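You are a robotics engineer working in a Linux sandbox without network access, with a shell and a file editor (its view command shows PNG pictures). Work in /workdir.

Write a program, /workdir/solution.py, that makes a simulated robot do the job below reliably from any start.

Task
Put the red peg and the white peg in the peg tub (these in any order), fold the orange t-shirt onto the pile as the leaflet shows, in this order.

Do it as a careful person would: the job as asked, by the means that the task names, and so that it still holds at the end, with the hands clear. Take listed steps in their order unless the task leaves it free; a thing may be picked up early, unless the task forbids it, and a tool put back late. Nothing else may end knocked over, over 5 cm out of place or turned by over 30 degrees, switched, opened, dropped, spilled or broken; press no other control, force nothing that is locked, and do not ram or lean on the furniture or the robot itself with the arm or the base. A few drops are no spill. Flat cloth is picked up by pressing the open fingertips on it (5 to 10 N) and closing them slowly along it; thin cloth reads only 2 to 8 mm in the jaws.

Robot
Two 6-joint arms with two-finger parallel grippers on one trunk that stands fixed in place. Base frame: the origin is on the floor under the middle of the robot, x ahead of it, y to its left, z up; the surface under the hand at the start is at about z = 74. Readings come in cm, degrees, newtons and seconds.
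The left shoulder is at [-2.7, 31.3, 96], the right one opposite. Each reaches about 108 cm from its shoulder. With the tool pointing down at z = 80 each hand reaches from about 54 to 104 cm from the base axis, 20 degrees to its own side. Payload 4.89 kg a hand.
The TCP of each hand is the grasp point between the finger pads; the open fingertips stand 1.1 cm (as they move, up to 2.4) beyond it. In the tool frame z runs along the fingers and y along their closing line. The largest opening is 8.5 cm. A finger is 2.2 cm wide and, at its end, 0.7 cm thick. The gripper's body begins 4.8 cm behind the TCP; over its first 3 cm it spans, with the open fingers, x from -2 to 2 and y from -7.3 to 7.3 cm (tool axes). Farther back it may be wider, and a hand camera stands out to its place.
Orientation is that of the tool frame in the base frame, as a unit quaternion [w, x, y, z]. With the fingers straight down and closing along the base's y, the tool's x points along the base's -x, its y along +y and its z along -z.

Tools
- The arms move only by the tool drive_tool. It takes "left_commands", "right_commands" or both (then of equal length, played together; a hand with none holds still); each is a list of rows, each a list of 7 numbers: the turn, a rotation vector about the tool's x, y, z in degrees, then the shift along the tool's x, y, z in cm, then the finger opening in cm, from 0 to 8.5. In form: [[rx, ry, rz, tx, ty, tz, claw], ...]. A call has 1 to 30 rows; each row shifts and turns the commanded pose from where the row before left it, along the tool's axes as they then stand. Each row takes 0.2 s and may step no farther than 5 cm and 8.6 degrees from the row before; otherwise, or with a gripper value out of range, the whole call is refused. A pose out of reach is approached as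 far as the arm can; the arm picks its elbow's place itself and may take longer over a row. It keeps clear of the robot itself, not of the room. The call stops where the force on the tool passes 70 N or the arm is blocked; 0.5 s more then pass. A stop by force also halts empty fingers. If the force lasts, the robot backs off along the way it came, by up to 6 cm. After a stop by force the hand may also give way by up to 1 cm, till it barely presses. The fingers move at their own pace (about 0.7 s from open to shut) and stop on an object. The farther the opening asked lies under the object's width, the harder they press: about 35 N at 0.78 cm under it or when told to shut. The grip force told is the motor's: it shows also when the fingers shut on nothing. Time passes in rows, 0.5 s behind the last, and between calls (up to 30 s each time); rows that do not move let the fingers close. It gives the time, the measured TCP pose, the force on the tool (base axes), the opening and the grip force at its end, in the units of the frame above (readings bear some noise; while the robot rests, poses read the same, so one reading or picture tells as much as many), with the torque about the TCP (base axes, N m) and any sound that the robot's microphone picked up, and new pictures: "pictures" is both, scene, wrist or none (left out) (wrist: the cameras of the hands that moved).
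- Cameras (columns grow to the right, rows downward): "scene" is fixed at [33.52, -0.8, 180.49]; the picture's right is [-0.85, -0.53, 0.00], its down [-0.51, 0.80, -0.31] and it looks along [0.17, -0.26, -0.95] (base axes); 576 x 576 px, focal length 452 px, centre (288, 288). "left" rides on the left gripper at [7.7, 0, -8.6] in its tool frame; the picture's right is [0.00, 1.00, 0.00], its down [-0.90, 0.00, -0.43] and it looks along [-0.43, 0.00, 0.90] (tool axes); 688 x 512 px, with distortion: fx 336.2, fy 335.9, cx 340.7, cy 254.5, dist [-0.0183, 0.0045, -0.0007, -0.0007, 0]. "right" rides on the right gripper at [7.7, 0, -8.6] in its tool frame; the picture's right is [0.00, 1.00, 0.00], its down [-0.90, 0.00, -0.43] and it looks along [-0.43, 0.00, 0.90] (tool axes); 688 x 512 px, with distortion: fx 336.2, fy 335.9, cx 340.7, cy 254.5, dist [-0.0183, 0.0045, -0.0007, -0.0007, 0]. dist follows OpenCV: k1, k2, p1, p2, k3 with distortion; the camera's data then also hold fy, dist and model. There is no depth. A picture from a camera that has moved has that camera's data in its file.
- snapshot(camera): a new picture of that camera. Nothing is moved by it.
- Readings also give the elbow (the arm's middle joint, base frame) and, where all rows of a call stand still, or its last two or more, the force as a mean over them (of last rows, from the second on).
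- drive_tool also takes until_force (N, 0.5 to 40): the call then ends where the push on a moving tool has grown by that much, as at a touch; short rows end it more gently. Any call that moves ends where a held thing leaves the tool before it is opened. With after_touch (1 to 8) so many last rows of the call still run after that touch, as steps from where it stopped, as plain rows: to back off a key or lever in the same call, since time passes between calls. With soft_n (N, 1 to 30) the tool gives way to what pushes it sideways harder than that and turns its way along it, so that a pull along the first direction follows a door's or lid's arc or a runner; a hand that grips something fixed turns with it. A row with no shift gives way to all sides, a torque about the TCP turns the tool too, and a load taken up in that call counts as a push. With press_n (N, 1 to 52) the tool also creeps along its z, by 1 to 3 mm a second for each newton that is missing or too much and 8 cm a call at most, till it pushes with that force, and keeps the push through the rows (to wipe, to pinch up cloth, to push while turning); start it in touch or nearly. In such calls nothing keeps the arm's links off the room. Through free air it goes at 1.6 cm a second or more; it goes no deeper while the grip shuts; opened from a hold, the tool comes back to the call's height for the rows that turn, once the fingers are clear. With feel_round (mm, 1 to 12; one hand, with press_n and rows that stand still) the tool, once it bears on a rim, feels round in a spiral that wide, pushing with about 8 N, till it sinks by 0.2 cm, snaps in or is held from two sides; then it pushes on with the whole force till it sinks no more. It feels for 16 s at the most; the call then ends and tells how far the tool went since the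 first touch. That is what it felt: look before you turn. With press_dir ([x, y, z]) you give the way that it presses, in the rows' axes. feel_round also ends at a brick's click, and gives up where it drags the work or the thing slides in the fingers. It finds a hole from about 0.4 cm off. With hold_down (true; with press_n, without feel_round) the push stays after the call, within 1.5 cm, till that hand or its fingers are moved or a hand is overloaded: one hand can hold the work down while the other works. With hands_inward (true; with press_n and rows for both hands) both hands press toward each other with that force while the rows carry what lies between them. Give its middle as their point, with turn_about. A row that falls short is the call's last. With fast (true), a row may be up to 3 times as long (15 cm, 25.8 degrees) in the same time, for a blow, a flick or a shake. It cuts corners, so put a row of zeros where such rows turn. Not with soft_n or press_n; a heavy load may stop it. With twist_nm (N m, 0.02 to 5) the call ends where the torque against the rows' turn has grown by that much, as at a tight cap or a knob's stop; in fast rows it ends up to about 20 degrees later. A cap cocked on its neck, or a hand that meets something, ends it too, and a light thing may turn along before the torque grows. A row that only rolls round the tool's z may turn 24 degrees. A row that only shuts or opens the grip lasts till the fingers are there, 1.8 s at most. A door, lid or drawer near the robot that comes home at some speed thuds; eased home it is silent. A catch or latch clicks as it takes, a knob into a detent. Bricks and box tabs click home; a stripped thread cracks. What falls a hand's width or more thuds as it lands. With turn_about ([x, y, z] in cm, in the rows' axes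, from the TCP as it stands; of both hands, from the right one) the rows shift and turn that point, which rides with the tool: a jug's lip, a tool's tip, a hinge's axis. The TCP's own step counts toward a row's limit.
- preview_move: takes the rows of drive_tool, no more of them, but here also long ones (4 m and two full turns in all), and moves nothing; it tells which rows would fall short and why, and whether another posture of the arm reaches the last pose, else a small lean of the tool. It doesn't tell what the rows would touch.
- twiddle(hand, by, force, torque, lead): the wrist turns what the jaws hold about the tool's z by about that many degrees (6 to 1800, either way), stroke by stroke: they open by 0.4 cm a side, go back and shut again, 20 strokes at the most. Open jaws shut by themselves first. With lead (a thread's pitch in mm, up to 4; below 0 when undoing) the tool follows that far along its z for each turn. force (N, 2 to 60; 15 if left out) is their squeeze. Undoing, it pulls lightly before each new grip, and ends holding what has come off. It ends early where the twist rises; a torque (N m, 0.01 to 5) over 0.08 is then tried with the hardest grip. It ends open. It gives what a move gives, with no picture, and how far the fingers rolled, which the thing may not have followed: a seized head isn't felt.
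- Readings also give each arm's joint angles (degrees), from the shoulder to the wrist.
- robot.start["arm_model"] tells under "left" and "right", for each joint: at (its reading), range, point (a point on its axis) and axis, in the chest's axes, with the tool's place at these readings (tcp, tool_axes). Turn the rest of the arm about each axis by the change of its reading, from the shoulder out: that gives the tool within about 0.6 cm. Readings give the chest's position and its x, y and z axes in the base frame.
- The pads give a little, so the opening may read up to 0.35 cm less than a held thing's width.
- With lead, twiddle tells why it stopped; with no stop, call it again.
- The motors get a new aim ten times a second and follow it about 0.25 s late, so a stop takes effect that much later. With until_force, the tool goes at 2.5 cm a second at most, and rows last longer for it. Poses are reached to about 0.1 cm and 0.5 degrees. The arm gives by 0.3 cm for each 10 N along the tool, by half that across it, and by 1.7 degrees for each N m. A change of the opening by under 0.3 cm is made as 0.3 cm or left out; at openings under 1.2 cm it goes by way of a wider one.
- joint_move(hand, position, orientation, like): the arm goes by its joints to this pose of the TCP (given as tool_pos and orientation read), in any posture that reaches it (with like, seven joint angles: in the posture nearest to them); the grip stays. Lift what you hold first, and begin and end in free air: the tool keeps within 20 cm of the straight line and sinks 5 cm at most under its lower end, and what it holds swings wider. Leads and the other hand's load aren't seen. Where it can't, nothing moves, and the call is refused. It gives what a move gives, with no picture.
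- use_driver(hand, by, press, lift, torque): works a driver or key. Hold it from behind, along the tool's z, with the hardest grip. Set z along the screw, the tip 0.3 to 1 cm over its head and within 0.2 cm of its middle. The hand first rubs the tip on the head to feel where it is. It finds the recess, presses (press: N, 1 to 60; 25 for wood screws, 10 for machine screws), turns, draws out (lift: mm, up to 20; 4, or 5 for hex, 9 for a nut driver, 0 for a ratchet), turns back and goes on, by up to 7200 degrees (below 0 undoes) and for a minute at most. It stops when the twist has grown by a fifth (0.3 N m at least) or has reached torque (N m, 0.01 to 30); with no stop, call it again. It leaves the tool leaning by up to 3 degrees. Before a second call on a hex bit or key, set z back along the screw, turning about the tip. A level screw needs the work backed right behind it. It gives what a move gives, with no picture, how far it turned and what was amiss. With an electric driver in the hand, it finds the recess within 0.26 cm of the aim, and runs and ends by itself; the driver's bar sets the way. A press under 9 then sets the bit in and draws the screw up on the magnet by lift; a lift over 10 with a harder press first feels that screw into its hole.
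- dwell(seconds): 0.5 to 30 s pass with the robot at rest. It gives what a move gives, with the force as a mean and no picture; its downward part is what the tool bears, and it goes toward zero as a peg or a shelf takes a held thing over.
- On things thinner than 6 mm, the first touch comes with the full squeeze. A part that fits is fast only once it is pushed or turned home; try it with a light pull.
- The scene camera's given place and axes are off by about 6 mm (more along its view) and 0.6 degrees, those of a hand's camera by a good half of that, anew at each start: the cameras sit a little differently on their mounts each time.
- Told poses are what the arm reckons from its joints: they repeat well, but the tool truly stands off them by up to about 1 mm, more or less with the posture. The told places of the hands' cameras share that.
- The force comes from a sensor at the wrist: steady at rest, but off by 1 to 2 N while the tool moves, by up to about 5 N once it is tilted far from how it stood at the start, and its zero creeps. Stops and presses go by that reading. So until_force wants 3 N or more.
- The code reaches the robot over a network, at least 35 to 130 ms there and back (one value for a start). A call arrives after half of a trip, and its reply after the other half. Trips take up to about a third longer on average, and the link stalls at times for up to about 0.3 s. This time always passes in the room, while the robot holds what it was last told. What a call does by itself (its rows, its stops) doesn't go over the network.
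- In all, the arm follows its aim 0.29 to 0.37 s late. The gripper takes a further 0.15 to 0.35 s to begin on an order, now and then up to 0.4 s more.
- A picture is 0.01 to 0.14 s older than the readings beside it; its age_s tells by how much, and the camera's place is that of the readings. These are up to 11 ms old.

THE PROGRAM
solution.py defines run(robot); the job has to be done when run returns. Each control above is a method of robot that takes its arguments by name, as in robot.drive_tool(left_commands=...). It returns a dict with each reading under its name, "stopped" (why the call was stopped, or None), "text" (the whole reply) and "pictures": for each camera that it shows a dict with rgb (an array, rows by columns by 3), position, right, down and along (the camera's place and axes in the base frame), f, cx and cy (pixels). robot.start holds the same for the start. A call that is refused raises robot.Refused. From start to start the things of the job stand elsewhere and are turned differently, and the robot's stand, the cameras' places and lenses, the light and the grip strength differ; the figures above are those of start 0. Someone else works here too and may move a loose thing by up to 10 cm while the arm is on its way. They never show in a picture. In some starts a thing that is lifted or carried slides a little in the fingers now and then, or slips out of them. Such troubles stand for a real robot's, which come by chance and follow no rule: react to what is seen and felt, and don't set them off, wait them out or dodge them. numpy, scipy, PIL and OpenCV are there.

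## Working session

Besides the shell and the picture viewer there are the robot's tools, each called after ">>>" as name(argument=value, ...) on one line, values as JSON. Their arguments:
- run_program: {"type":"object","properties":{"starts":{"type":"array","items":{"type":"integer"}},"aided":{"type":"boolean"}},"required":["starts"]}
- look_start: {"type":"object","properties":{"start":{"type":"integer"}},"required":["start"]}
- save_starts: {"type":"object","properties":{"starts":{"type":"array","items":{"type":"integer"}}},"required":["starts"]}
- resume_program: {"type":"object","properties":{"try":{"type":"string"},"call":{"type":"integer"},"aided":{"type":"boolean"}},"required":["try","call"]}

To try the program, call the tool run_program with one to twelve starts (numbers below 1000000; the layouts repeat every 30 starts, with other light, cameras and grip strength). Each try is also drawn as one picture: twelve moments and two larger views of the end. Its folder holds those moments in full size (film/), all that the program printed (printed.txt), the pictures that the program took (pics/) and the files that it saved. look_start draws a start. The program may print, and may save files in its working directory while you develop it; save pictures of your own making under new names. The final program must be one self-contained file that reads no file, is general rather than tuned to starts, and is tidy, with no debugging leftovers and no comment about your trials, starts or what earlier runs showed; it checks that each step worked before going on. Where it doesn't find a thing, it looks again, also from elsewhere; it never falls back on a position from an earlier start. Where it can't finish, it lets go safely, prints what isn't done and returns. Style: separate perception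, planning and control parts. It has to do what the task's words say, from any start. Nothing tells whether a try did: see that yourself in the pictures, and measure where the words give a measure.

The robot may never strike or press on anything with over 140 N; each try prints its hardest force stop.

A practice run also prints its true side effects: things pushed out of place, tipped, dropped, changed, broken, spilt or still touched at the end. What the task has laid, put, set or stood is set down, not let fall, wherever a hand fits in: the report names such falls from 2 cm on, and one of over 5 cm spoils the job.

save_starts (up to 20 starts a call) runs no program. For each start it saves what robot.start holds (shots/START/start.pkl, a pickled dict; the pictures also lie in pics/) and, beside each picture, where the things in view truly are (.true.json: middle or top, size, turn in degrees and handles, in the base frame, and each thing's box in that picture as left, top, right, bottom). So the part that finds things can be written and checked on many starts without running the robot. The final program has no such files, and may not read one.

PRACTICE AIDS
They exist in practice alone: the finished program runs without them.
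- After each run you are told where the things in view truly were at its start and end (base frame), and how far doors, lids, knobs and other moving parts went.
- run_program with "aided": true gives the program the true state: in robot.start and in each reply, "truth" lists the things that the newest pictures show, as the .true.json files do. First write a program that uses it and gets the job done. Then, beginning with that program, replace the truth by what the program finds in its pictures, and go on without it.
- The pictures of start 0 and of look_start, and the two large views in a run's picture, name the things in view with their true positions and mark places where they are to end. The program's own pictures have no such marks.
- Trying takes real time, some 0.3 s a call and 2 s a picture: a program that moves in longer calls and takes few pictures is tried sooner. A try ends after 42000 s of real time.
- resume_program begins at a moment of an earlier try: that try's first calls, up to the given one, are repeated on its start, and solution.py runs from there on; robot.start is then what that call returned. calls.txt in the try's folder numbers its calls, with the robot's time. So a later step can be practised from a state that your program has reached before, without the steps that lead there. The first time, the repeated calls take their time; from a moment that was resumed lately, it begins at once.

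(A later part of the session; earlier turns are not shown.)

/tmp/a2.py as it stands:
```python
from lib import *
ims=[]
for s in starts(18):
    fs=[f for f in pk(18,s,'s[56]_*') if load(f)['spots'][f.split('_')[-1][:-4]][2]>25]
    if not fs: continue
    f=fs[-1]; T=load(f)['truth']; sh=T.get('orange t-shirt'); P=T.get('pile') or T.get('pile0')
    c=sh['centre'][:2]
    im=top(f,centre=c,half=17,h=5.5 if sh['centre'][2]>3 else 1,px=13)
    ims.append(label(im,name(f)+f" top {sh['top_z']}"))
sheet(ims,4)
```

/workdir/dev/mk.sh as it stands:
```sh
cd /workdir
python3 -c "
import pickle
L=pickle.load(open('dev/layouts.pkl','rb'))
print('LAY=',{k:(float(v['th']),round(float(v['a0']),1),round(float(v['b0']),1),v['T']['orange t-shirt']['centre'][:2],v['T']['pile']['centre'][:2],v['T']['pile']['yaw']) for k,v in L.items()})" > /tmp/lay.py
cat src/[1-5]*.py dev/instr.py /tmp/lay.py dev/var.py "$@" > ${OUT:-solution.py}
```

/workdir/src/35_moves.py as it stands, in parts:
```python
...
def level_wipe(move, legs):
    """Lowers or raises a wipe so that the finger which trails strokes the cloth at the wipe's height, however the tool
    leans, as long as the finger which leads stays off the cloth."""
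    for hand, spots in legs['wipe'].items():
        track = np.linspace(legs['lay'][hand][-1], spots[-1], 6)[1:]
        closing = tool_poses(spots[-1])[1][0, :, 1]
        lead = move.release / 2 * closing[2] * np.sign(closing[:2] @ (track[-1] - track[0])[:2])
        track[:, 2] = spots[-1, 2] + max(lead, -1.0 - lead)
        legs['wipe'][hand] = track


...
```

```bash
cd /workdir; sed -i "s/spots\[-1\], 6)\[1:\]/spots[-1], 7)[1:]/" src/35_moves.py; grep -n "spots\[-1\], 7" src/35_moves.py; bash dev/mk.sh; python3 -m py_compile solution.py && rm -rf old/src_019 && cp -r src old/src_019
```

```text
253:        track = np.linspace(legs['lay'][hand][-1], spots[-1], 7)[1:]
```

>>> run_program(starts=[300,301,304,307,313,318,319,320,321,323,327,329], aided=true)

```text
start 300: the program ran to its end; ended at 410 s after 233 calls; force stops 0; side effects: none; picture: runs/019_start300/film.png
truly, at the start (base frame, cm): red peg middle [37.1, -48.9, 79.0], turned -74.0 degrees; peg tub top [67.7, -43.5, 74.4], turned -98.0 degrees; white peg middle [43.8, -51.5, 79.0], turned -94.0 degrees; orange t-shirt middle [37.2, -8.6, 77.2], its own corners (two of the hem, then the upper outer ends) [[45.1, -8.5, 74.1], [37.8, -9.0, 74.1], [32.6, 1.4, 74.1], [42.4, -16.5, 74.1]], the middle of its top edge [28.9, -6.0, 74.5], 20% lying open; folded blue t-shirt middle [40.2, -50.7, 77.1], turned -85.0 degrees; folded blue t-shirt middle [41.4, -49.9, 75.0], turned -87.0 degrees; peg tub middle [67.7, -43.5, 76.5], turned -98.0 degrees
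truly, at the end (base frame, cm): red peg middle [65.9, -43.2, 75.2], turned -96.0 degrees; peg tub top [67.7, -43.5, 74.4], turned -98.0 degrees; white peg middle [69.2, -43.6, 75.2], turned -97.0 degrees; orange t-shirt middle [38.9, -50.7, 79.5], its own corners (two of the hem, then the upper outer ends) [[49.2, -46.6, 79.0], [47.4, -51.7, 79.8], [39.7, -46.3, 79.8], [38.4, -48.9, 80.2]], the middle of its top edge [48.9, -49.4, 78.7], 25% lying open

start 301: the program ran to its end; ended at 357 s after 196 calls; force stops 0; side effects: none; picture: runs/019_start301/film.png
truly, at the start (base frame, cm): red peg middle [58.4, -1.0, 79.0], turned -124.0 degrees; peg tub top [81.5, -21.1, 74.4], turned -149.0 degrees; white peg middle [60.7, -7.8, 79.0], turned -144.0 degrees; orange t-shirt middle [88.8, 22.1, 77.2], its own corners (two of the hem, then the upper outer ends) [[95.5, 17.9, 74.1], [89.2, 21.4, 74.1], [90.5, 33.0, 74.1], [88.8, 12.7, 74.1]], the middle of its top edge [83.3, 28.9, 74.5], 21% lying open; folded blue t-shirt middle [59.0, -4.6, 77.1], turned -135.0 degrees; folded blue t-shirt middle [60.0, -5.0, 75.0], turned -137.0 degrees; peg tub middle [81.5, -21.1, 76.5], turned -149.0 degrees
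truly, at the end (base frame, cm): red peg middle [81.3, -19.9, 75.2], turned -156.0 degrees; peg tub top [81.5, -21.1, 74.4], turned -149.0 degrees; white peg middle [82.2, -22.6, 75.2], turned -152.0 degrees; orange t-shirt middle [59.2, -1.4, 79.9], its own corners (two of the hem, then the upper outer ends) [[65.4, -7.6, 78.8], [59.8, 0.0, 78.3], [64.9, -4.0, 79.5], [59.9, -3.1, 80.6]], the middle of its top edge [66.1, -10.8, 78.3], 26% lying open
truly, parts that move: white pizza box lid flap turns from 90 (shut) to 0 (open) degrees: 0 at the start, 0 to 0 on the way, 0 at the end

start 304: the program ran to its end; ended at 389 s after 228 calls; force stops 0; side effects: none; picture: runs/019_start304/film.png
truly, at the start (base frame, cm): red peg middle [43.8, -30.1, 79.0], turned -75.0 degrees; peg tub top [70.0, -30.9, 74.4], turned -98.0 degrees; white peg middle [50.4, -32.7, 79.0], turned -95.0 degrees; orange t-shirt middle [44.2, 0.8, 77.2], its own corners (two of the hem, then the upper outer ends) [[52.1, 1.3, 74.1], [44.9, 0.4, 74.1], [39.2, 10.6, 74.1], [49.8, -6.9, 74.1]], the middle of its top edge [35.8, 3.0, 74.5], 20% lying open; folded blue t-shirt middle [46.9, -31.9, 77.1], turned -86.0 degrees; folded blue t-shirt middle [48.1, -31.2, 75.0], turned -89.0 degrees; peg tub middle [70.0, -30.9, 76.5], turned -98.0 degrees
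truly, at the end (base frame, cm): red peg middle [68.4, -30.8, 75.2], turned -96.0 degrees; peg tub top [70.0, -30.9, 74.4], turned -98.0 degrees; white peg middle [71.2, -31.1, 75.2], turned -98.0 degrees; orange t-shirt middle [45.6, -32.5, 79.5], its own corners (two of the hem, then the upper outer ends) [[53.6, -26.7, 80.2], [56.1, -36.5, 79.7], [47.0, -29.1, 78.9], [43.6, -32.4, 79.7]], the middle of its top edge [55.9, -31.9, 78.7], 26% lying open

start 307: the program ran to its end; ended at 354 s after 198 calls; force stops 0; side effects: none; picture: runs/019_start307/film.png
truly, at the start (base frame, cm): red peg middle [59.0, -7.6, 79.0], turned -123.0 degrees; peg tub top [74.8, -31.6, 74.4], turned -144.0 degrees; white peg middle [61.4, -14.4, 79.0], turned -143.0 degrees; orange t-shirt middle [85.0, 11.5, 77.2], its own corners (two of the hem, then the upper outer ends) [[92.6, 9.0, 74.1], [85.5, 10.9, 74.1], [84.0, 22.5, 74.1], [87.3, 2.3, 74.1]], the middle of its top edge [78.0, 16.7, 74.5], 20% lying open; folded blue t-shirt middle [59.7, -11.1, 77.1], turned -134.0 degrees; folded blue t-shirt middle [60.7, -11.6, 75.0], turned -137.0 degrees; peg tub middle [74.8, -31.6, 76.5], turned -144.0 degrees
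truly, at the end (base frame, cm): red peg middle [73.9, -30.1, 75.2], turned -146.0 degrees; peg tub top [74.8, -31.6, 74.4], turned -144.0 degrees; white peg middle [76.0, -32.8, 75.2], turned -145.0 degrees; orange t-shirt middle [58.1, -9.8, 79.5], its own corners (two of the hem, then the upper outer ends) [[66.4, -12.6, 79.2], [60.3, -18.0, 79.4], [58.1, -11.4, 78.6], [58.2, -9.5, 81.0]], the middle of its top edge [65.8, -17.1, 78.3], 27% lying open

start 313: the program ran to its end; ended at 360 s after 211 calls; force stops 0; side effects: none; picture: runs/019_start313/film.png
truly, at the start (base frame, cm): red peg middle [67.1, -34.6, 79.0], turned -75.0 degrees; peg tub top [94.5, -36.9, 74.4], turned -102.0 degrees; white peg middle [73.8, -37.2, 79.0], turned -95.0 degrees; orange t-shirt middle [70.4, 0.4, 77.2], its own corners (two of the hem, then the upper outer ends) [[78.3, -0.1, 74.1], [71.0, 0.0, 74.1], [66.6, 10.8, 74.1], [75.0, -7.9, 74.1]], the middle of its top edge [62.3, 3.6, 74.5], 21% lying open; folded blue t-shirt middle [70.2, -36.4, 77.1], turned -85.0 degrees; folded blue t-shirt middle [71.4, -35.7, 75.0], turned -88.0 degrees
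truly, at the end (base frame, cm): red peg middle [92.9, -36.5, 75.2], turned -101.0 degrees; peg tub top [94.5, -36.9, 74.4], turned -102.0 degrees; white peg middle [96.3, -37.1, 75.2], turned -103.0 degrees; orange t-shirt middle [69.7, -36.4, 79.5], its own corners (two of the hem, then the upper outer ends) [[79.5, -32.0, 79.2], [80.5, -38.4, 80.3], [70.7, -33.1, 79.0], [68.7, -37.1, 80.5]], the middle of its top edge [79.5, -34.6, 78.8], 25% lying open

start 318: the program ran to its end; ended at 365 s after 212 calls; force stops 0; side effects: none; picture: runs/019_start318/film.png
truly, at the start (base frame, cm): red peg middle [67.1, -1.3, 79.0], turned -130.0 degrees; peg tub top [84.1, -19.7, 74.4], turned -136.0 degrees; white peg middle [68.7, -8.3, 79.0], turned -150.0 degrees; orange t-shirt middle [95.8, 18.1, 77.2], its own corners (two of the hem, then the upper outer ends) [[103.1, 14.9, 74.1], [96.3, 17.4, 74.1], [95.8, 29.1, 74.1], [97.3, 8.7, 74.1]], the middle of its top edge [89.3, 23.8, 74.5], 20% lying open; folded blue t-shirt middle [67.4, -4.8, 77.1], turned -141.0 degrees; folded blue t-shirt middle [67.9, -5.7, 75.0], turned -144.0 degrees; peg tub middle [84.1, -19.7, 76.5], turned -136.0 degrees
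truly, at the end (base frame, cm): red peg middle [83.2, -18.7, 75.2], turned -135.0 degrees; peg tub top [84.1, -19.8, 74.4], turned -135.0 degrees; white peg middle [85.7, -21.3, 75.2], turned -137.0 degrees; orange t-shirt middle [66.4, -3.1, 79.8], its own corners (two of the hem, then the upper outer ends) [[75.7, -6.3, 79.3], [65.1, -12.8, 78.7], [64.8, -5.9, 79.6], [68.4, -2.7, 80.7]], the middle of its top edge [72.9, -11.8, 78.7], 28% lying open

start 319: the program ran to its end; ended at 401 s after 226 calls; force stops 0; side effects: none; picture: runs/019_start319/film.png
truly, at the start (base frame, cm): red peg middle [38.2, -14.3, 79.0], turned -79.0 degrees; peg tub top [64.4, -14.5, 74.4], turned -86.0 degrees; white peg middle [44.7, -17.4, 79.0], turned -99.0 degrees; orange t-shirt middle [41.3, 14.8, 77.2], its own corners (two of the hem, then the upper outer ends) [[49.3, 14.5, 74.1], [42.0, 14.4, 74.1], [37.3, 25.0, 74.1], [46.1, 6.6, 74.1]], the middle of its top edge [33.2, 17.8, 74.5], 21% lying open; peg tub middle [64.4, -14.5, 76.5], turned -86.0 degrees; folded blue t-shirt middle [41.2, -16.3, 77.1], turned -90.0 degrees; folded blue t-shirt middle [42.2, -16.0, 75.0], turned -92.0 degrees
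truly, at the end (base frame, cm): red peg middle [62.5, -14.3, 75.2], turned -85.0 degrees; peg tub top [64.4, -14.5, 74.4], turned -86.0 degrees; white peg middle [65.9, -14.2, 75.2], turned -89.0 degrees; orange t-shirt middle [39.9, -15.7, 79.4], its own corners (two of the hem, then the upper outer ends) [[49.1, -12.8, 79.2], [49.8, -19.7, 79.1], [41.1, -13.9, 78.7], [40.3, -18.6, 80.3]], the middle of its top edge [50.6, -15.0, 78.9], 27% lying open

start 320: the program ran to its end; ended at 422 s after 185 calls; force stops 0; side effects: none; picture: runs/019_start320/film.png
truly, at the start (base frame, cm): red peg middle [37.6, -63.2, 79.0], turned -71.0 degrees; peg tub top [67.8, -68.1, 74.4], turned -65.0 degrees; white peg middle [44.4, -65.4, 79.0], turned -91.0 degrees; orange t-shirt middle [39.2, -33.9, 77.2], its own corners (two of the hem, then the upper outer ends) [[46.8, -36.0, 74.1], [39.7, -34.4, 74.1], [37.7, -23.0, 74.1], [41.9, -43.0, 74.1]], the middle of its top edge [32.0, -29.0, 74.5], 20% lying open
truly, at the end (base frame, cm): red peg middle [66.3, -69.0, 75.2], turned -63.0 degrees; peg tub top [67.8, -68.1, 74.4], turned -65.0 degrees; white peg middle [69.3, -67.3, 75.2], turned -63.0 degrees; orange t-shirt middle [41.3, -20.8, 75.3], its own corners (two of the hem, then the upper outer ends) [[51.5, -23.4, 75.0], [50.4, -17.7, 75.1], [43.3, -26.4, 75.3], [42.7, -23.5, 75.1]], the middle of its top edge [53.2, -21.4, 74.2], 27% lying open; folded blue t-shirt middle [40.8, -64.8, 77.1], turned -82.0 degrees; folded blue t-shirt middle [41.9, -63.8, 75.0], turned -85.0 degrees

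start 321: the program ran to its end; ended at 384 s after 224 calls; force stops 0; side effects: none; picture: runs/019_start321/film.png
truly, at the start (base frame, cm): red peg middle [67.6, -20.3, 79.0], turned -78.0 degrees; peg tub top [92.5, -15.1, 74.4], turned -88.0 degrees; white peg middle [74.1, -23.3, 79.0], turned -98.0 degrees; orange t-shirt middle [70.2, 14.7, 77.2], its own corners (two of the hem, then the upper outer ends) [[77.9, 16.6, 74.1], [70.9, 14.5, 74.1], [63.6, 23.5, 74.1], [77.0, 8.1, 74.1]], the middle of its top edge [61.5, 15.5, 74.5], 21% lying open; folded blue t-shirt middle [70.6, -22.3, 77.1], turned -89.0 degrees; folded blue t-shirt middle [71.6, -21.9, 75.0], turned -91.0 degrees; peg tub middle [92.5, -15.1, 76.5], turned -88.0 degrees
truly, at the end (base frame, cm): red peg middle [90.6, -11.6, 75.2], turned -96.0 degrees; peg tub top [92.2, -13.6, 74.4], turned -94.0 degrees; white peg middle [93.8, -11.8, 75.2], turned -91.0 degrees; orange t-shirt middle [69.8, -22.3, 79.5], its own corners (two of the hem, then the upper outer ends) [[77.6, -16.8, 79.7], [79.0, -25.4, 79.0], [71.3, -20.2, 79.1], [70.7, -18.7, 79.3]], the middle of its top edge [79.6, -21.7, 78.3], 27% lying open

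start 323: the program ran to its end; ended at 369 s after 193 calls; force stops 0; side effects: none; picture: runs/019_start323/film.png
truly, at the start (base frame, cm): red peg middle [51.5, -1.9, 79.0], turned -125.0 degrees; peg tub top [74.8, -17.9, 74.4], turned -122.0 degrees; white peg middle [53.7, -8.7, 79.0], turned -145.0 degrees; orange t-shirt middle [84.9, 28.8, 77.2], its own corners (two of the hem, then the upper outer ends) [[91.3, 24.1, 74.1], [85.2, 28.1, 74.1], [87.5, 39.6, 74.1], [84.2, 19.4, 74.1]], the middle of its top edge [80.0, 36.0, 74.5], 21% lying open; folded blue t-shirt middle [52.1, -5.4, 77.1], turned -136.0 degrees; folded blue t-shirt middle [53.0, -5.9, 75.0], turned -138.0 degrees; peg tub middle [74.8, -17.9, 76.5], turned -122.0 degrees
truly, at the end (base frame, cm): red peg middle [72.2, -20.1, 75.2], turned -112.0 degrees; peg tub top [73.3, -21.1, 74.4], turned -109.0 degrees; white peg middle [75.2, -21.8, 75.2], turned -111.0 degrees; orange t-shirt middle [51.0, -4.9, 79.3], its own corners (two of the hem, then the upper outer ends) [[60.4, -6.8, 79.0], [55.4, -14.4, 79.6], [56.5, -2.9, 79.0], [50.9, -4.9, 79.7]], the middle of its top edge [57.6, -12.9, 79.3], 28% lying open

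start 327: the program ran to its end; ended at 355 s after 211 calls; force stops 0; side effects: none; picture: runs/019_start327/film.png
truly, at the start (base frame, cm): red peg middle [63.4, -20.5, 79.0], turned -83.0 degrees; peg tub top [89.6, -21.3, 74.4], turned -83.0 degrees; white peg middle [69.6, -24.0, 79.0], turned -103.0 degrees; orange t-shirt middle [68.5, 11.1, 77.2], its own corners (two of the hem, then the upper outer ends) [[76.4, 10.3, 74.1], [69.1, 10.7, 74.1], [65.1, 21.6, 74.1], [72.7, 2.7, 74.1]], the middle of its top edge [60.5, 14.7, 74.5], 21% lying open; folded blue t-shirt middle [66.2, -22.7, 77.1], turned -93.0 degrees; folded blue t-shirt middle [67.2, -22.7, 75.0], turned -96.0 degrees; peg tub middle [89.6, -21.3, 76.5], turned -83.0 degrees
truly, at the end (base frame, cm): red peg middle [88.0, -21.5, 75.2], turned -81.0 degrees; peg tub top [89.6, -21.3, 74.4], turned -83.0 degrees; white peg middle [91.5, -21.2, 75.2], turned -86.0 degrees; orange t-shirt middle [64.9, -21.6, 79.6], its own corners (two of the hem, then the upper outer ends) [[73.1, -20.2, 79.8], [74.3, -24.8, 79.0], [66.4, -20.7, 78.7], [65.4, -21.5, 79.7]], the middle of its top edge [74.9, -21.9, 78.5], 26% lying open

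start 329: the program ran to its end; ended at 405 s after 214 calls; force stops 0; side effects: none; picture: runs/019_start329/film.png
truly, at the start (base frame, cm): red peg middle [54.6, -6.6, 79.0], turned -120.0 degrees; peg tub top [74.9, -28.0, 74.4], turned -128.0 degrees; white peg middle [57.4, -13.2, 79.0], turned -140.0 degrees; orange t-shirt middle [86.0, 20.7, 77.2], its own corners (two of the hem, then the upper outer ends) [[90.7, 14.3, 74.1], [86.1, 19.9, 74.1], [91.7, 30.2, 74.1], [82.5, 11.9, 74.1]], the middle of its top edge [83.4, 29.0, 74.5], 21% lying open; folded blue t-shirt middle [55.5, -10.1, 77.1], turned -131.0 degrees; folded blue t-shirt middle [56.8, -10.5, 75.0], turned -134.0 degrees; peg tub middle [74.9, -28.0, 76.5], turned -128.0 degrees
truly, at the end (base frame, cm): red peg middle [73.8, -27.2, 75.2], turned -129.0 degrees; peg tub top [74.9, -28.0, 74.4], turned -128.0 degrees; white peg middle [76.5, -29.4, 75.2], turned -130.0 degrees; orange t-shirt middle [55.3, -9.8, 79.8], its own corners (two of the hem, then the upper outer ends) [[63.1, -14.6, 79.5], [57.1, -21.8, 78.9], [58.8, -10.0, 79.7], [54.3, -14.6, 79.6]], the middle of its top edge [62.9, -16.5, 80.3], 24% lying open
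```

```bash
cd /workdir; sed -i 's/starts(18)/starts(19)/; s/pk(18/pk(19/' /tmp/a2.py; dev/py /tmp/a2.py; for s in 300 301 304 307 313 318 319 320 321 323 327 329; do echo "== $s $(tail -3 runs/019_start$s/log.txt | grep -o 'real=[0-9]*' | tail -1)"; grep -E "^(MEAS s[56]|Not done|stowing|laying|folding|turning|squaring|The hands|Traceback)" runs/019_start$s/log.txt | cut -c1-220; done
```

```text
== 300 real=8507
MEAS s5 up False floor 0.0 at [17.2, 28.4] -0.2 off goal [1.9, 1.2] -0.1 len 23.4 tips [[23.3, 6.2], [23.1, -6.0]] 
MEAS s5 up True floor 0.0 at [30.5, 40.1] 106.7 off goal [-0.0, -0.5] 1.2 len 21.2 tips [[20.7, 6.7], [21.1, -5.5]] 
MEAS s5 up True floor 4.2 at [14.0, -10.7] 1.8 off goal [-0.2, -0.5] -3.2 len 21.2 tips [[21.1, 6.2], [20.6, -6.0]] misfit 0.8 [] 
== 301 real=6901
MEAS s5 up False floor 0.0 at [13.6, 10.3] 8.1 off goal [3.6, 2.1] -0.3 len 23.1 tips [[22.5, 6.0], [23.0, -6.2]] 
MEAS s5 up True floor 4.2 at [13.6, -7.8] -5.6 off goal [-0.4, 1.7] -5.2 len 23.5 tips [[21.9, 5.8], [23.4, -6.4]] misfit 1.8 [] 
== 304 real=8455
laying the shirt flat: a move was stopped: stopped in row 4 (right hand): the held thing left the tool; the commanded pose is now the measured one
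MEAS s5 up False floor 0.0 at [17.0, 23.7] -3.0 off goal [2.1, -0.7] 1.5 len 22.8 tips [[22.7, 6.0], [22.6, -6.2]] 
MEAS s5 up True floor 0.0 at [25.7, 21.3] 104.9 off goal [-0.7, 0.4] -0.1 len 21.5 tips [[21.0, 6.0], [21.3, -6.2]] 
MEAS s5 up True floor 4.2 at [15.9, -10.5] 2.2 off goal [0.1, -0.6] -1.5 len 21.9 tips [[21.3, 6.1], [21.7, -6.1]] misfit 0.8 [] 
== 307 real=7156
MEAS s5 up False floor 0.0 at [8.2, 11.5] -0.8 off goal [1.8, 1.0] -1.9 len 22.9 tips [[22.9, 6.3], [22.9, -5.9]] 
Not done: fold the shirt onto the pile (the left hand fell short).
== 313 real=7717
MEAS s5 up False floor 0.0 at [15.6, 25.1] -3.9 off goal [2.7, 0.4] -6.0 len 21.9 tips [[21.5, 5.6], [21.8, -6.6]] 
MEAS s5 up True floor 0.0 at [14.4, 28.1] 98.7 off goal [2.1, -0.4] 8.7 len 20.4 tips [[20.2, 5.8], [19.9, -6.4]] 
MEAS s5 up True floor 4.2 at [14.7, -10.1] 5.0 off goal [0.6, -0.2] 0.6 len 21.3 tips [[20.9, 6.3], [20.8, -5.9]] misfit 1.1 [] 
== 318 real=7069
MEAS s5 up False floor 0.0 at [8.2, 10.2] -1.1 off goal [2.3, -0.1] 0.4 len 23.3 tips [[22.4, 6.3], [22.9, -5.9]] 
MEAS s5 up True floor 4.2 at [14.1, -11.2] -3.8 off goal [-1.1, 0.2] 1.6 len 21.2 tips [[20.5, 6.1], [21.1, -6.1]] misfit 1.6 [] 
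== 319 real=8383
stowing the pegs: the peg is not between the fingers
MEAS s5 up False floor 0.0 at [17.5, 23.3] 4.0 off goal [2.2, -1.5] 0.0 len 22.8 tips [[22.7, 5.8], [22.0, -6.4]] 
MEAS s5 up True floor 0.0 at [30.3, 17.7] 102.9 off goal [-0.4, -0.3] -2.1 len 20.8 tips [[20.5, 6.4], [20.5, -5.8]] 
MEAS s5 up True floor 4.2 at [15.0, -8.8] -0.3 off goal [-0.4, 0.4] -0.5 len 21.6 tips [[21.5, 6.4], [21.1, -5.8]] misfit 1.1 [] 
== 320 real=6693
MEAS s5 up False floor 0.0 at [17.1, 33.6] -2.0 off goal [1.7, 1.8] -1.3 len 23.5 tips [[23.3, 6.0], [23.0, -6.2]] 
turning the shirt over: it is out of reach
MEAS s5 up False floor 0.0 at [17.1, 33.6] -2.0 off goal [1.7, 1.8] -1.3 len 23.5 tips [[23.3, 6.0], [23.0, -6.2]] 
turning the shirt over: it is out of reach
MEAS s5 up False floor 0.0 at [17.1, 33.6] -2.0 off goal [1.7, 1.8] -1.3 len 23.5 tips [[23.3, 6.0], [23.0, -6.2]] 
turning the shirt over: it is out of reach
MEAS s5 up False floor 0.0 at [17.1, 33.6] -2.0 off goal [1.7, 1.8] -1.3 len 23.5 tips [[23.3, 6.0], [23.0, -6.2]] 
turning the shirt over: it is out of reach
MEAS s5 up False floor 0.0 at [17.1, 33.6] -2.0 off goal [1.7, 1.8] -1.3 len 23.5 tips [[23.3, 6.0], [23.0, -6.2]] 
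turning the shirt over: it is out of reach
MEAS s5 up False floor 0.0 at [17.1, 33.6] -2.0 off goal [1.7, 1.8] -1.3 len 23.4 tips [[23.3, 6.0], [23.0, -6.2]] 
Not done: fold the shirt onto the pile (turning the shirt over did not work).
== 321 real=7609
stowing the pegs: the peg is not between the fingers
MEAS s5 up False floor 0.0 at [9.5, 26.7] -4.2 off goal [2.5, 0.3] -0.6 len 23.7 tips [[23.0, 6.3], [22.5, -5.9]] 
MEAS s5 up True floor 0.0 at [13.5, 19.4] -91.5 off goal [0.5, -0.5] -2.0 len 21.6 tips [[20.6, 6.1], [21.5, -6.1]] 
MEAS s5 up True floor 4.2 at [14.4, -11.3] 4.3 off goal [-0.1, -0.2] 3.0 len 21.3 tips [[20.7, 5.7], [21.1, -6.5]] misfit 0.8 [] 
== 323 real=7219
MEAS s5 up False floor 0.0 at [18.9, 14.3] -6.8 off goal [4.5, 0.3] -8.6 len 24.0 tips [[23.8, 6.7], [23.4, -5.5]] 
MEAS s5 up True floor 4.2 at [15.4, -11.6] 3.1 off goal [0.2, -0.7] 3.5 len 22.5 tips [[20.2, 5.4], [22.4, -6.8]] misfit 1.8 [] 
== 327 real=8032
MEAS s5 up False floor 0.0 at [13.0, 28.3] 0.0 off goal [1.7, 0.5] -0.6 len 23.0 tips [[22.9, 6.0], [22.3, -6.2]] 
MEAS s5 up True floor 0.0 at [14.3, 21.3] -92.7 off goal [0.7, 0.3] -2.7 len 20.3 tips [[19.9, 5.9], [19.9, -6.3]] 
MEAS s5 up True floor 4.2 at [15.0, -7.2] -4.5 off goal [-0.1, 0.8] -1.9 len 21.3 tips [[20.7, 6.2], [21.1, -6.0]] misfit 1.0 [] 
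== 329 real=8178
MEAS s5 up False floor 0.0 at [13.3, 8.5] 14.4 off goal [2.0, 0.5] 2.6 len 22.7 tips [[22.4, 6.2], [22.6, -6.0]] 
MEAS s5 up True floor 4.2 at [16.0, -10.5] 2.4 off goal [0.6, 0.1] -0.9 len 20.5 tips [[19.3, 6.1], [20.4, -6.1]] misfit 1.6 [] 
```

View /tmp/s.png

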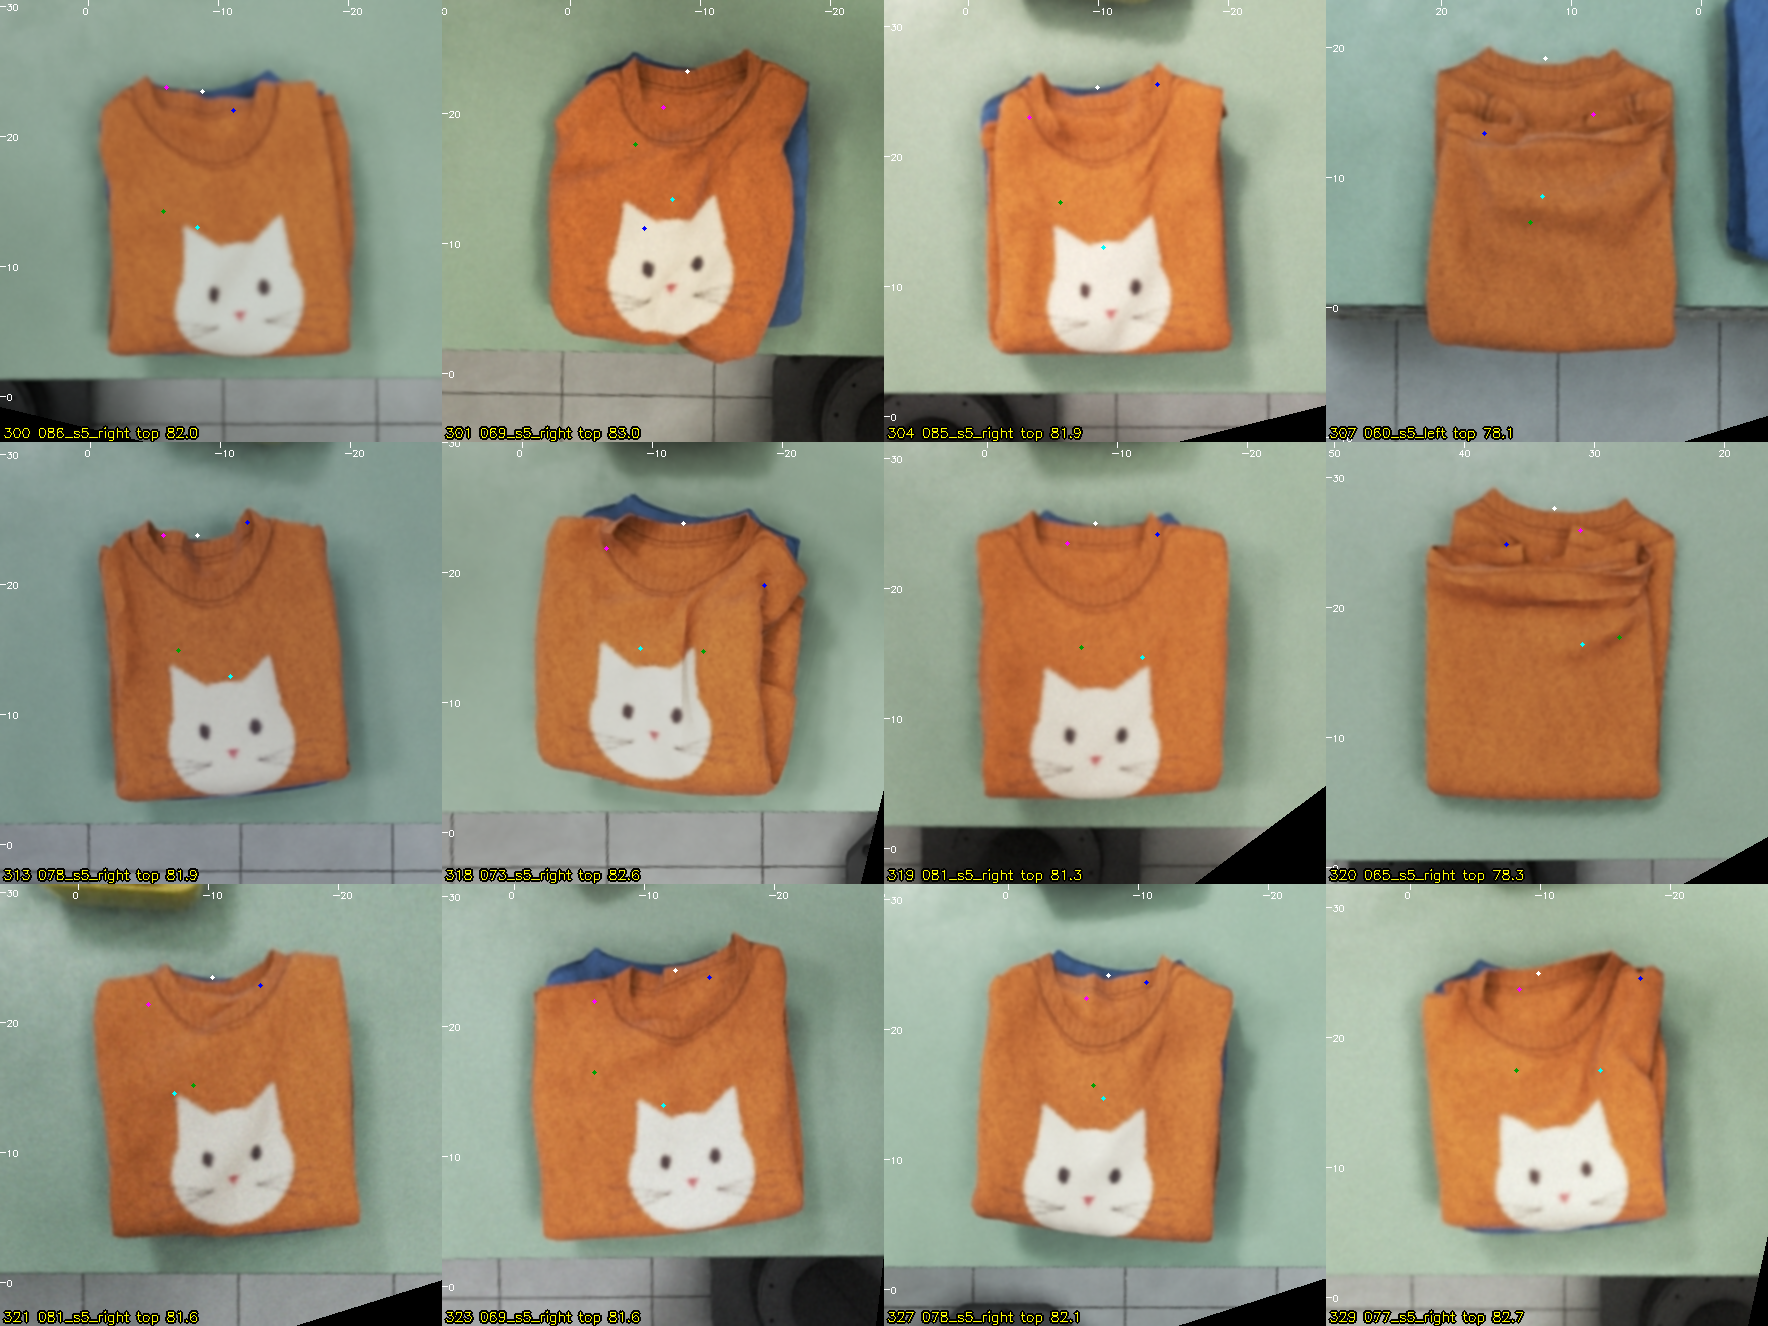

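```bash
cd /workdir; ls -ld --time-style=full-iso runs/019_start3*/log.txt runs/019_start3*/film.png runs/018_start299/film.png | awk '{print $6,$7,$9}'; echo; tail -22 runs/019_start307/log.txt | cut -c1-330; echo; grep -n -A22 -m1 "^MEAS s5" runs/019_start320/log.txt | cut -c1-200; grep -E "^(PILE|LAYOUT)" runs/019_start320/log.txt; grep -E "^(PILE|LAYOUT|MEAS s5|   plan s5)" runs/018_start290/log.txt | cut -c1-200
```

```text
1970-01-01 00:00:00.000000000 runs/018_start299/film.png
1970-01-01 00:00:00.000000000 runs/019_start300/film.png
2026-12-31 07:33:42.464492972 runs/019_start300/log.txt
1970-01-01 00:00:00.000000000 runs/019_start301/film.png
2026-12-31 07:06:49.752424951 runs/019_start301/log.txt
1970-01-01 00:00:00.000000000 runs/019_start304/film.png
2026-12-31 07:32:45.044490550 runs/019_start304/log.txt
1970-01-01 00:00:00.000000000 runs/019_start307/film.png
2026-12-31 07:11:08.884435880 runs/019_start307/log.txt
1970-01-01 00:00:00.000000000 runs/019_start313/film.png
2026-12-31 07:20:25.624459363 runs/019_start313/log.txt
1970-01-01 00:00:00.000000000 runs/019_start318/film.png
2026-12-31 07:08:53.124430154 runs/019_start318/log.txt
1970-01-01 00:00:00.000000000 runs/019_start319/film.png
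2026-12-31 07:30:46.036485531 runs/019_start319/log.txt
1970-01-01 00:00:00.000000000 runs/019_start320/film.png
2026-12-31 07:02:33.004414121 runs/019_start320/log.txt
1970-01-01 00:00:00.000000000 runs/019_start321/film.png
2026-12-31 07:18:41.340454964 runs/019_start321/log.txt
1970-01-01 00:00:00.000000000 runs/019_start323/film.png
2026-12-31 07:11:22.100436438 runs/019_start323/log.txt
1970-01-01 00:00:00.000000000 runs/019_start327/film.png
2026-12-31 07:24:54.544470705 runs/019_start327/log.txt
1970-01-01 00:00:00.000000000 runs/019_start329/film.png
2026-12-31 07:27:22.000476925 runs/019_start329/log.txt

  t=326.9 real=6550 n=30   l:[-3.4, -8.1, 21.8, 36.4, 16.1, 10.0] w=0.59 F=[1.6, -0.1, -0.9] r:[6.4, -0.8, 22.8, 36.2, -10.2, -5.2] w=0.59 F=[-1.2, -0.3, -0.1]
  t=329.9 real=6755 n=11   l:[0.8, -17.3, 21.8, 90.7, 8.9, 27.7] w=0.59 F=[0.8, 1.2, -1.4] r:[0.7, -5.2, 22.8, 90.5, -9.7, -5.5] w=0.59 F=[-1.1, -1.8, 0.3]
  t=332.4 real=6904 n=9   l:[18.6, -17.2, 5.8, 90.8, 2.6, 37.9] w=0.59 F=[0.4, 1.8, -0.1] r:[18.5, -5.0, 5.9, 90.8, -3.5, -10.9] w=0.59 F=[-2.0, -1.7, 1.5]
  t=334.1 real=6994 n=2   l:[18.6, -17.2, 5.8, 90.8, 2.7, 38.0] w=2.52 F=[-0.8, -0.4, -0.3] r:[18.4, -4.9, 5.8, 90.8, -3.5, -10.9] w=2.52 F=[-0.7, -0.7, 0.4]
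  t=336.0 real=7076 n=6   l:[26.1, -17.1, 6.3, 90.8, 2.7, 37.9] w=4.59 F=[-1.0, -0.2, -1.2] r:[26.1, -5.0, 6.0, 90.9, -4.1, -9.9] w=4.59 F=[-0.6, -0.6, -0.2]
   picture 67 s5x2 left
   truth s5x2 {'centre': [12.0, -11.1, 5.5], 'corners': [[23.0, -19.4, 5.4], [21.0, -1.9, 5.2], [2.1, -2.2, 5.0], [2.7, -20.7, 6.0]], 'top_z': 81.9, 'own_corners': [[19.8, -7.2, 5.2], [19.3, -15.4, 5.4], [13.1, -12.2, 4.6], [11.8, -10.8, 7.0]], 'lies_open': 0.27, 'neck': [22.6, -10.9, 4.3]}
   picture 68 s5x2 right
   truth s5x2 {'centre': [12.0, -11.1, 5.5], 'corners': [[23.0, -19.4, 5.4], [21.0, -1.9, 5.2], [2.1, -2.2, 5.0], [2.7, -20.7, 6.0]], 'top_z': 81.9, 'own_corners': [[19.8, -7.2, 5.2], [19.3, -15.4, 5.4], [13.1, -12.2, 4.6], [11.8, -10.8, 7.0]], 'lies_open': 0.27, 'neck': [22.6, -10.9, 4.3]}
  t=337.5 real=7090 n=2   l:[26.1, -17.1, 6.3, 90.8, 2.7, 37.9] w=4.59 F=[-1.3, 0.3, -0.7] r:[26.0, -5.0, 6.0, 90.9, -4.1, -9.9] w=4.59 F=[-0.1, -0.5, -0.3]
  t=338.6 real=7093 n=2   l:[26.1, -17.2, 13.3, 90.8, 2.7, 37.9] w=4.59 F=[-0.4, 0.5, -1.8] r:[26.0, -5.0, 13.0, 90.9, -4.5, -9.8] w=4.59 F=[0.3, -0.6, 0.1]
   PREVIEW left hand would fall short: row 1 (row 1: the arm would meet the other arm; short by 5.4 cm and 27.0 degrees; another posture of the arm reaches the last pose)
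   PREVIEW left hand would fall short: row 1 (row 1: the arm would meet the other arm; short by 5.1 cm and 24.0 degrees; another posture of the arm reaches the last pose)
   PREVIEW left hand would fall short: row 1, 2 (row 1: the arm would meet the other arm; short by 5.0 cm and 30.0 degrees; another posture of the arm reaches the last pose)
  t=342.1 real=7110 n=30   l:[26.2, -17.2, 14.7, 90.4, 5.9, 32.1] w=4.59 F=[-1.5, -0.5, -0.6] r:[26.1, -5.0, 14.8, 90.5, -7.2, -10.2] w=8.51 F=[0.3, -0.7, -0.4]
  t=343.0 real=7113 n=5   l:[26.1, -17.1, 14.7, 90.4, 5.9, 32.1] w=4.59 F=[-0.5, -0.7, -0.7] r:[25.0, -4.7, 15.8, 89.9, -7.3, -10.2] w=8.51 F=[0.2, -0.4, 0.1]
Not done: fold the shirt onto the pile (the left hand fell short).
   PREVIEW left hand would fall short: row 1 (row 1: the arm would meet the other arm; short by 5.0 cm and 25.0 degrees; another posture of the arm reaches the last pose)
   PREVIEW left hand would fall short: row 1 (row 1: the arm would meet the other arm; short by 4.6 cm and 29.0 degrees; another posture of the arm reaches the last pose)
  t=351.7 real=7148 n=30   l:[-44.5, 20.8, 31.3, 104.2, 0.3, -0.2] w=4.59 F=[-0.1, -0.1, -0.7] r:[43.1, -60.7, 31.3, 7.8, 0.2, 0.1] w=8.51 F=[0.1, 0.1, -0.6]
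  t=354.3 real=7156 n=9   l:[-79.0, 38.1, 38.1, 109.5, -0.1, -0.4] w=4.59 F=[-0.2, -0.7, 0.0] r:[46.1, -88.7, 38.0, -20.3, 0.2, 0.3] w=8.51 F=[-0.2, 0.4, -0.4]
END

219:MEAS s5 up False floor 0.0 at [17.1, 33.6] -2.0 off goal [1.7, 1.8] -1.3 len 23.5 tips [[23.3, 6.0], [23.0, -6.2]] 
220-     left [8.9, 9.0, 9.2, 9.3, 9.4, 7.2] 
221-     right [-8.8, -9.0, -9.1, -9.3, -9.4, -7.2]
222-   plan s5 2.5 NONE 64.9s
223-   plan s5 2.5 NONE 4.0s
224-   plan s5 2.5 NONE 6.1s
225-   plan s5 2.5 NONE 6.5s
226-   plan s5 2.5 NONE 7.2s
227-   plan s5 2.5 NONE 6.9s
228-   plan s5 2.5 NONE 33.2s
229-   plan s5 2.5 NONE 37.0s
230-   plan s5 2.5 NONE 46.0s
231-   plan s5 2.5 NONE 52.5s
232-   plan s5 2.5 NONE 33.6s
233-turning the shirt over: it is out of reach
234-  t=292.3 real=5369 n=2   l:[20.3, 129.8, 38.0, 39.8, -0.2, -0.1] w=3.6 F=[-0.2, -0.3, -0.2] r:[19.9, 34.3, 34.0, 29.0, -8.9, -5.0] w=8.53 F=[0.6, 0.6, 0.5]
235-   picture 61 s5 right
236-   truth s5 {'centre': [15.7, 33.6, 1.3], 'corners': [[27.7, 40.9, 0.5], [6.2, 42.7, 1.6], [6.1, 25.5, 1.9], [25.9, 24.4, 0.4]], 'top_z': 78.3, 'own_corners': [[25.9, 31.0, 1.0], [24.8, 36.7, 1.1]
237-MEAS s5 up False floor 0.0 at [17.1, 33.6] -2.0 off goal [1.7, 1.8] -1.3 len 23.5 tips [[23.3, 6.0], [23.0, -6.2]] 
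238-     left [8.9, 9.0, 9.2, 9.3, 9.4, 7.2] 
239-     right [-8.8, -9.0, -9.1, -9.3, -9.4, -7.4]
240-   plan s5 2.5 NONE 57.7s
241-   plan s5 2.5 NONE 4.1s
PILE [14.8, -10.4] 8.5 [23.0, 19.0] true [15.2, -10.4, 3.1] 8.0
LAYOUT 20 {} frame 0.0 arms [[-19.6, 96.4], [-19.6, 12.4]]
PILE [14.7, -10.4] 8.7 [22.9, 19.0] true [15.2, -10.4, 3.1] 8.0
PILE [14.7, -10.3] 7.5 [22.9, 19.0] true [15.2, -10.4, 3.1] 8.0
PILE [15.0, -11.0] 8.3 [23.2, 19.1] true [15.1, -11.0, 3.1] 8.0
LAYOUT 20 {} frame 0.0 arms [[-19.7, 95.8], [-19.7, 11.8]]
PILE [14.8, -10.9] 8.5 [23.1, 19.1] true [15.1, -11.0, 3.1] 8.0
PILE [14.8, -10.9] 7.0 [23.0, 19.1] true [15.1, -11.0, 3.1] 8.0
MEAS s5 up False floor 0.0 at [16.8, 33.5] -1.0 off goal [1.4, 2.4] -2.4 len 23.6 tips [[23.4, 5.8], [23.1, -6.4]] 
   plan s5 2.5 NONE 55.9s
   plan s5 2.5 NONE 4.4s
   plan s5 2.5 NONE 5.0s
   plan s5 2.5 NONE 4.0s
   plan s5 2.5 NONE 3.8s
   plan s5 2.5 NONE 3.8s
   plan s5 2.5 cost 95.2 pen 0 {'l': [32.0, 49.8, 105.0], 'r': [20.2, 46.7, 105.0]} to [14.8, -10.9, 7.0] 11.1s
   plan s5 2.5 cost 27.6 pen 0 {'l': [25.4, 39.2, -1.0], 'r': [25.1, 27.0, -1.0]} to [28.0, 40.0, 105.0] 3.7s
   plan s5 2.5 cost 110.5 pen 0 {'l': [24.0, 30.2, -75.0], 'r': [35.8, 33.3, -75.0]} to [14.8, -10.9, 7.0] 22.8s
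   plan s5 2.5 cost 11.4 pen 0 {'l': [25.4, 39.2, -1.0], 'r': [25.1, 27.0, -1.0]} to [28.0, 40.0, -75.0] 3.6s
   plan s5 2.5 cost 98.7 pen 0 {'l': [36.4, 48.4, 90.0], 'r': [24.2, 48.5, 90.0]} to [14.8, -10.9, 7.0] 12.1s
   plan s5 2.5 cost 23.7 pen 0 {'l': [25.4, 39.2, -1.0], 'r': [25.1, 27.0, -1.0]} to [30.0, 40.0, 90.0] 4.5s
   plan s5 2.5 cost 107.4 pen 0 {'l': [23.6, 31.6, -90.0], 'r': [35.8, 31.5, -90.0]} to [14.8, -10.9, 7.0] 19.9s
   plan s5 2.5 cost 12.5 pen 0 {'l': [25.4, 39.2, -1.0], 'r': [25.1, 27.0, -1.0]} to [30.0, 40.0, -90.0] 3.0s
   plan s5 2.5 cost 137.1 pen 30 {'l': [38.4, 46.4, 75.0], 'r': [26.6, 49.7, 75.0]} to [14.8, -10.9, 7.0] 16.7s
   plan s5 2.5 cost 12.5 pen 0 {'l': [25.4, 39.2, -1.0], 'r': [25.1, 27.0, -1.0]} to [30.0, 40.0, -90.0] 3.7s
MEAS s5 up False floor 0.0 at [30.2, 40.2] -92.6 off goal [-0.2, 0.2] -2.6 len 22.9 tips [[22.7, 5.8], [21.7, -6.4]] 
   plan s5 2.5 cost 91.5 pen 0 {'l': [23.5, 33.2, -92.6], 'r': [35.7, 32.5, -92.6]} to [14.8, -10.9, 7.0] 10.2s
   plan s5 2.5 NONE 4.1s
   plan s5 2.5 NONE 4.1s
   plan s5 2.5 NONE 4.1s
   plan s5 2.5 NONE 3.8s
   plan s5 2.5 NONE 3.9s
   plan s5 2.5 cost 94.2 pen 0 {'l': [25.7, 31.3, -75.0], 'r': [37.6, 34.3, -75.0]} to [14.8, -10.9, 7.0] 14.7s
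   plan s5 2.5 cost 82.5 pen 0 {'l': [34.3, 48.7, 105.0], 'r': [22.4, 45.7, 105.0]} to [14.8, -10.9, 7.0] 12.4s
   plan s5 2.5 cost 85.8 pen 0 {'l': [36.4, 47.3, 90.0], 'r': [24.2, 47.5, 90.0]} to [14.8, -10.9, 7.0] 12.8s
   plan s5 2.5 cost 91.9 pen 0 {'l': [23.6, 32.7, -90.0], 'r': [35.8, 32.5, -90.0]} to [14.8, -10.9, 7.0] 14.2s
   plan s5 2.5 cost 123.3 pen 30 {'l': [38.0, 45.4, 75.0], 'r': [26.3, 48.7, 75.0]} to [14.8, -10.9, 7.0] 17.8s
   plan s5 2.5 cost 91.5 pen 0 {'l': [23.5, 33.2, -92.6], 'r': [35.7, 32.5, -92.6]} to [14.8, -10.9, 7.0] 13.1s
MEAS s5 up True floor 4.2 at [14.1, -10.7] 5.0 off goal [-0.6, 0.3] -2.0 len 20.8 tips [[20.6, 6.3], [19.6, -5.9]] misfit 1.6 [] 
```

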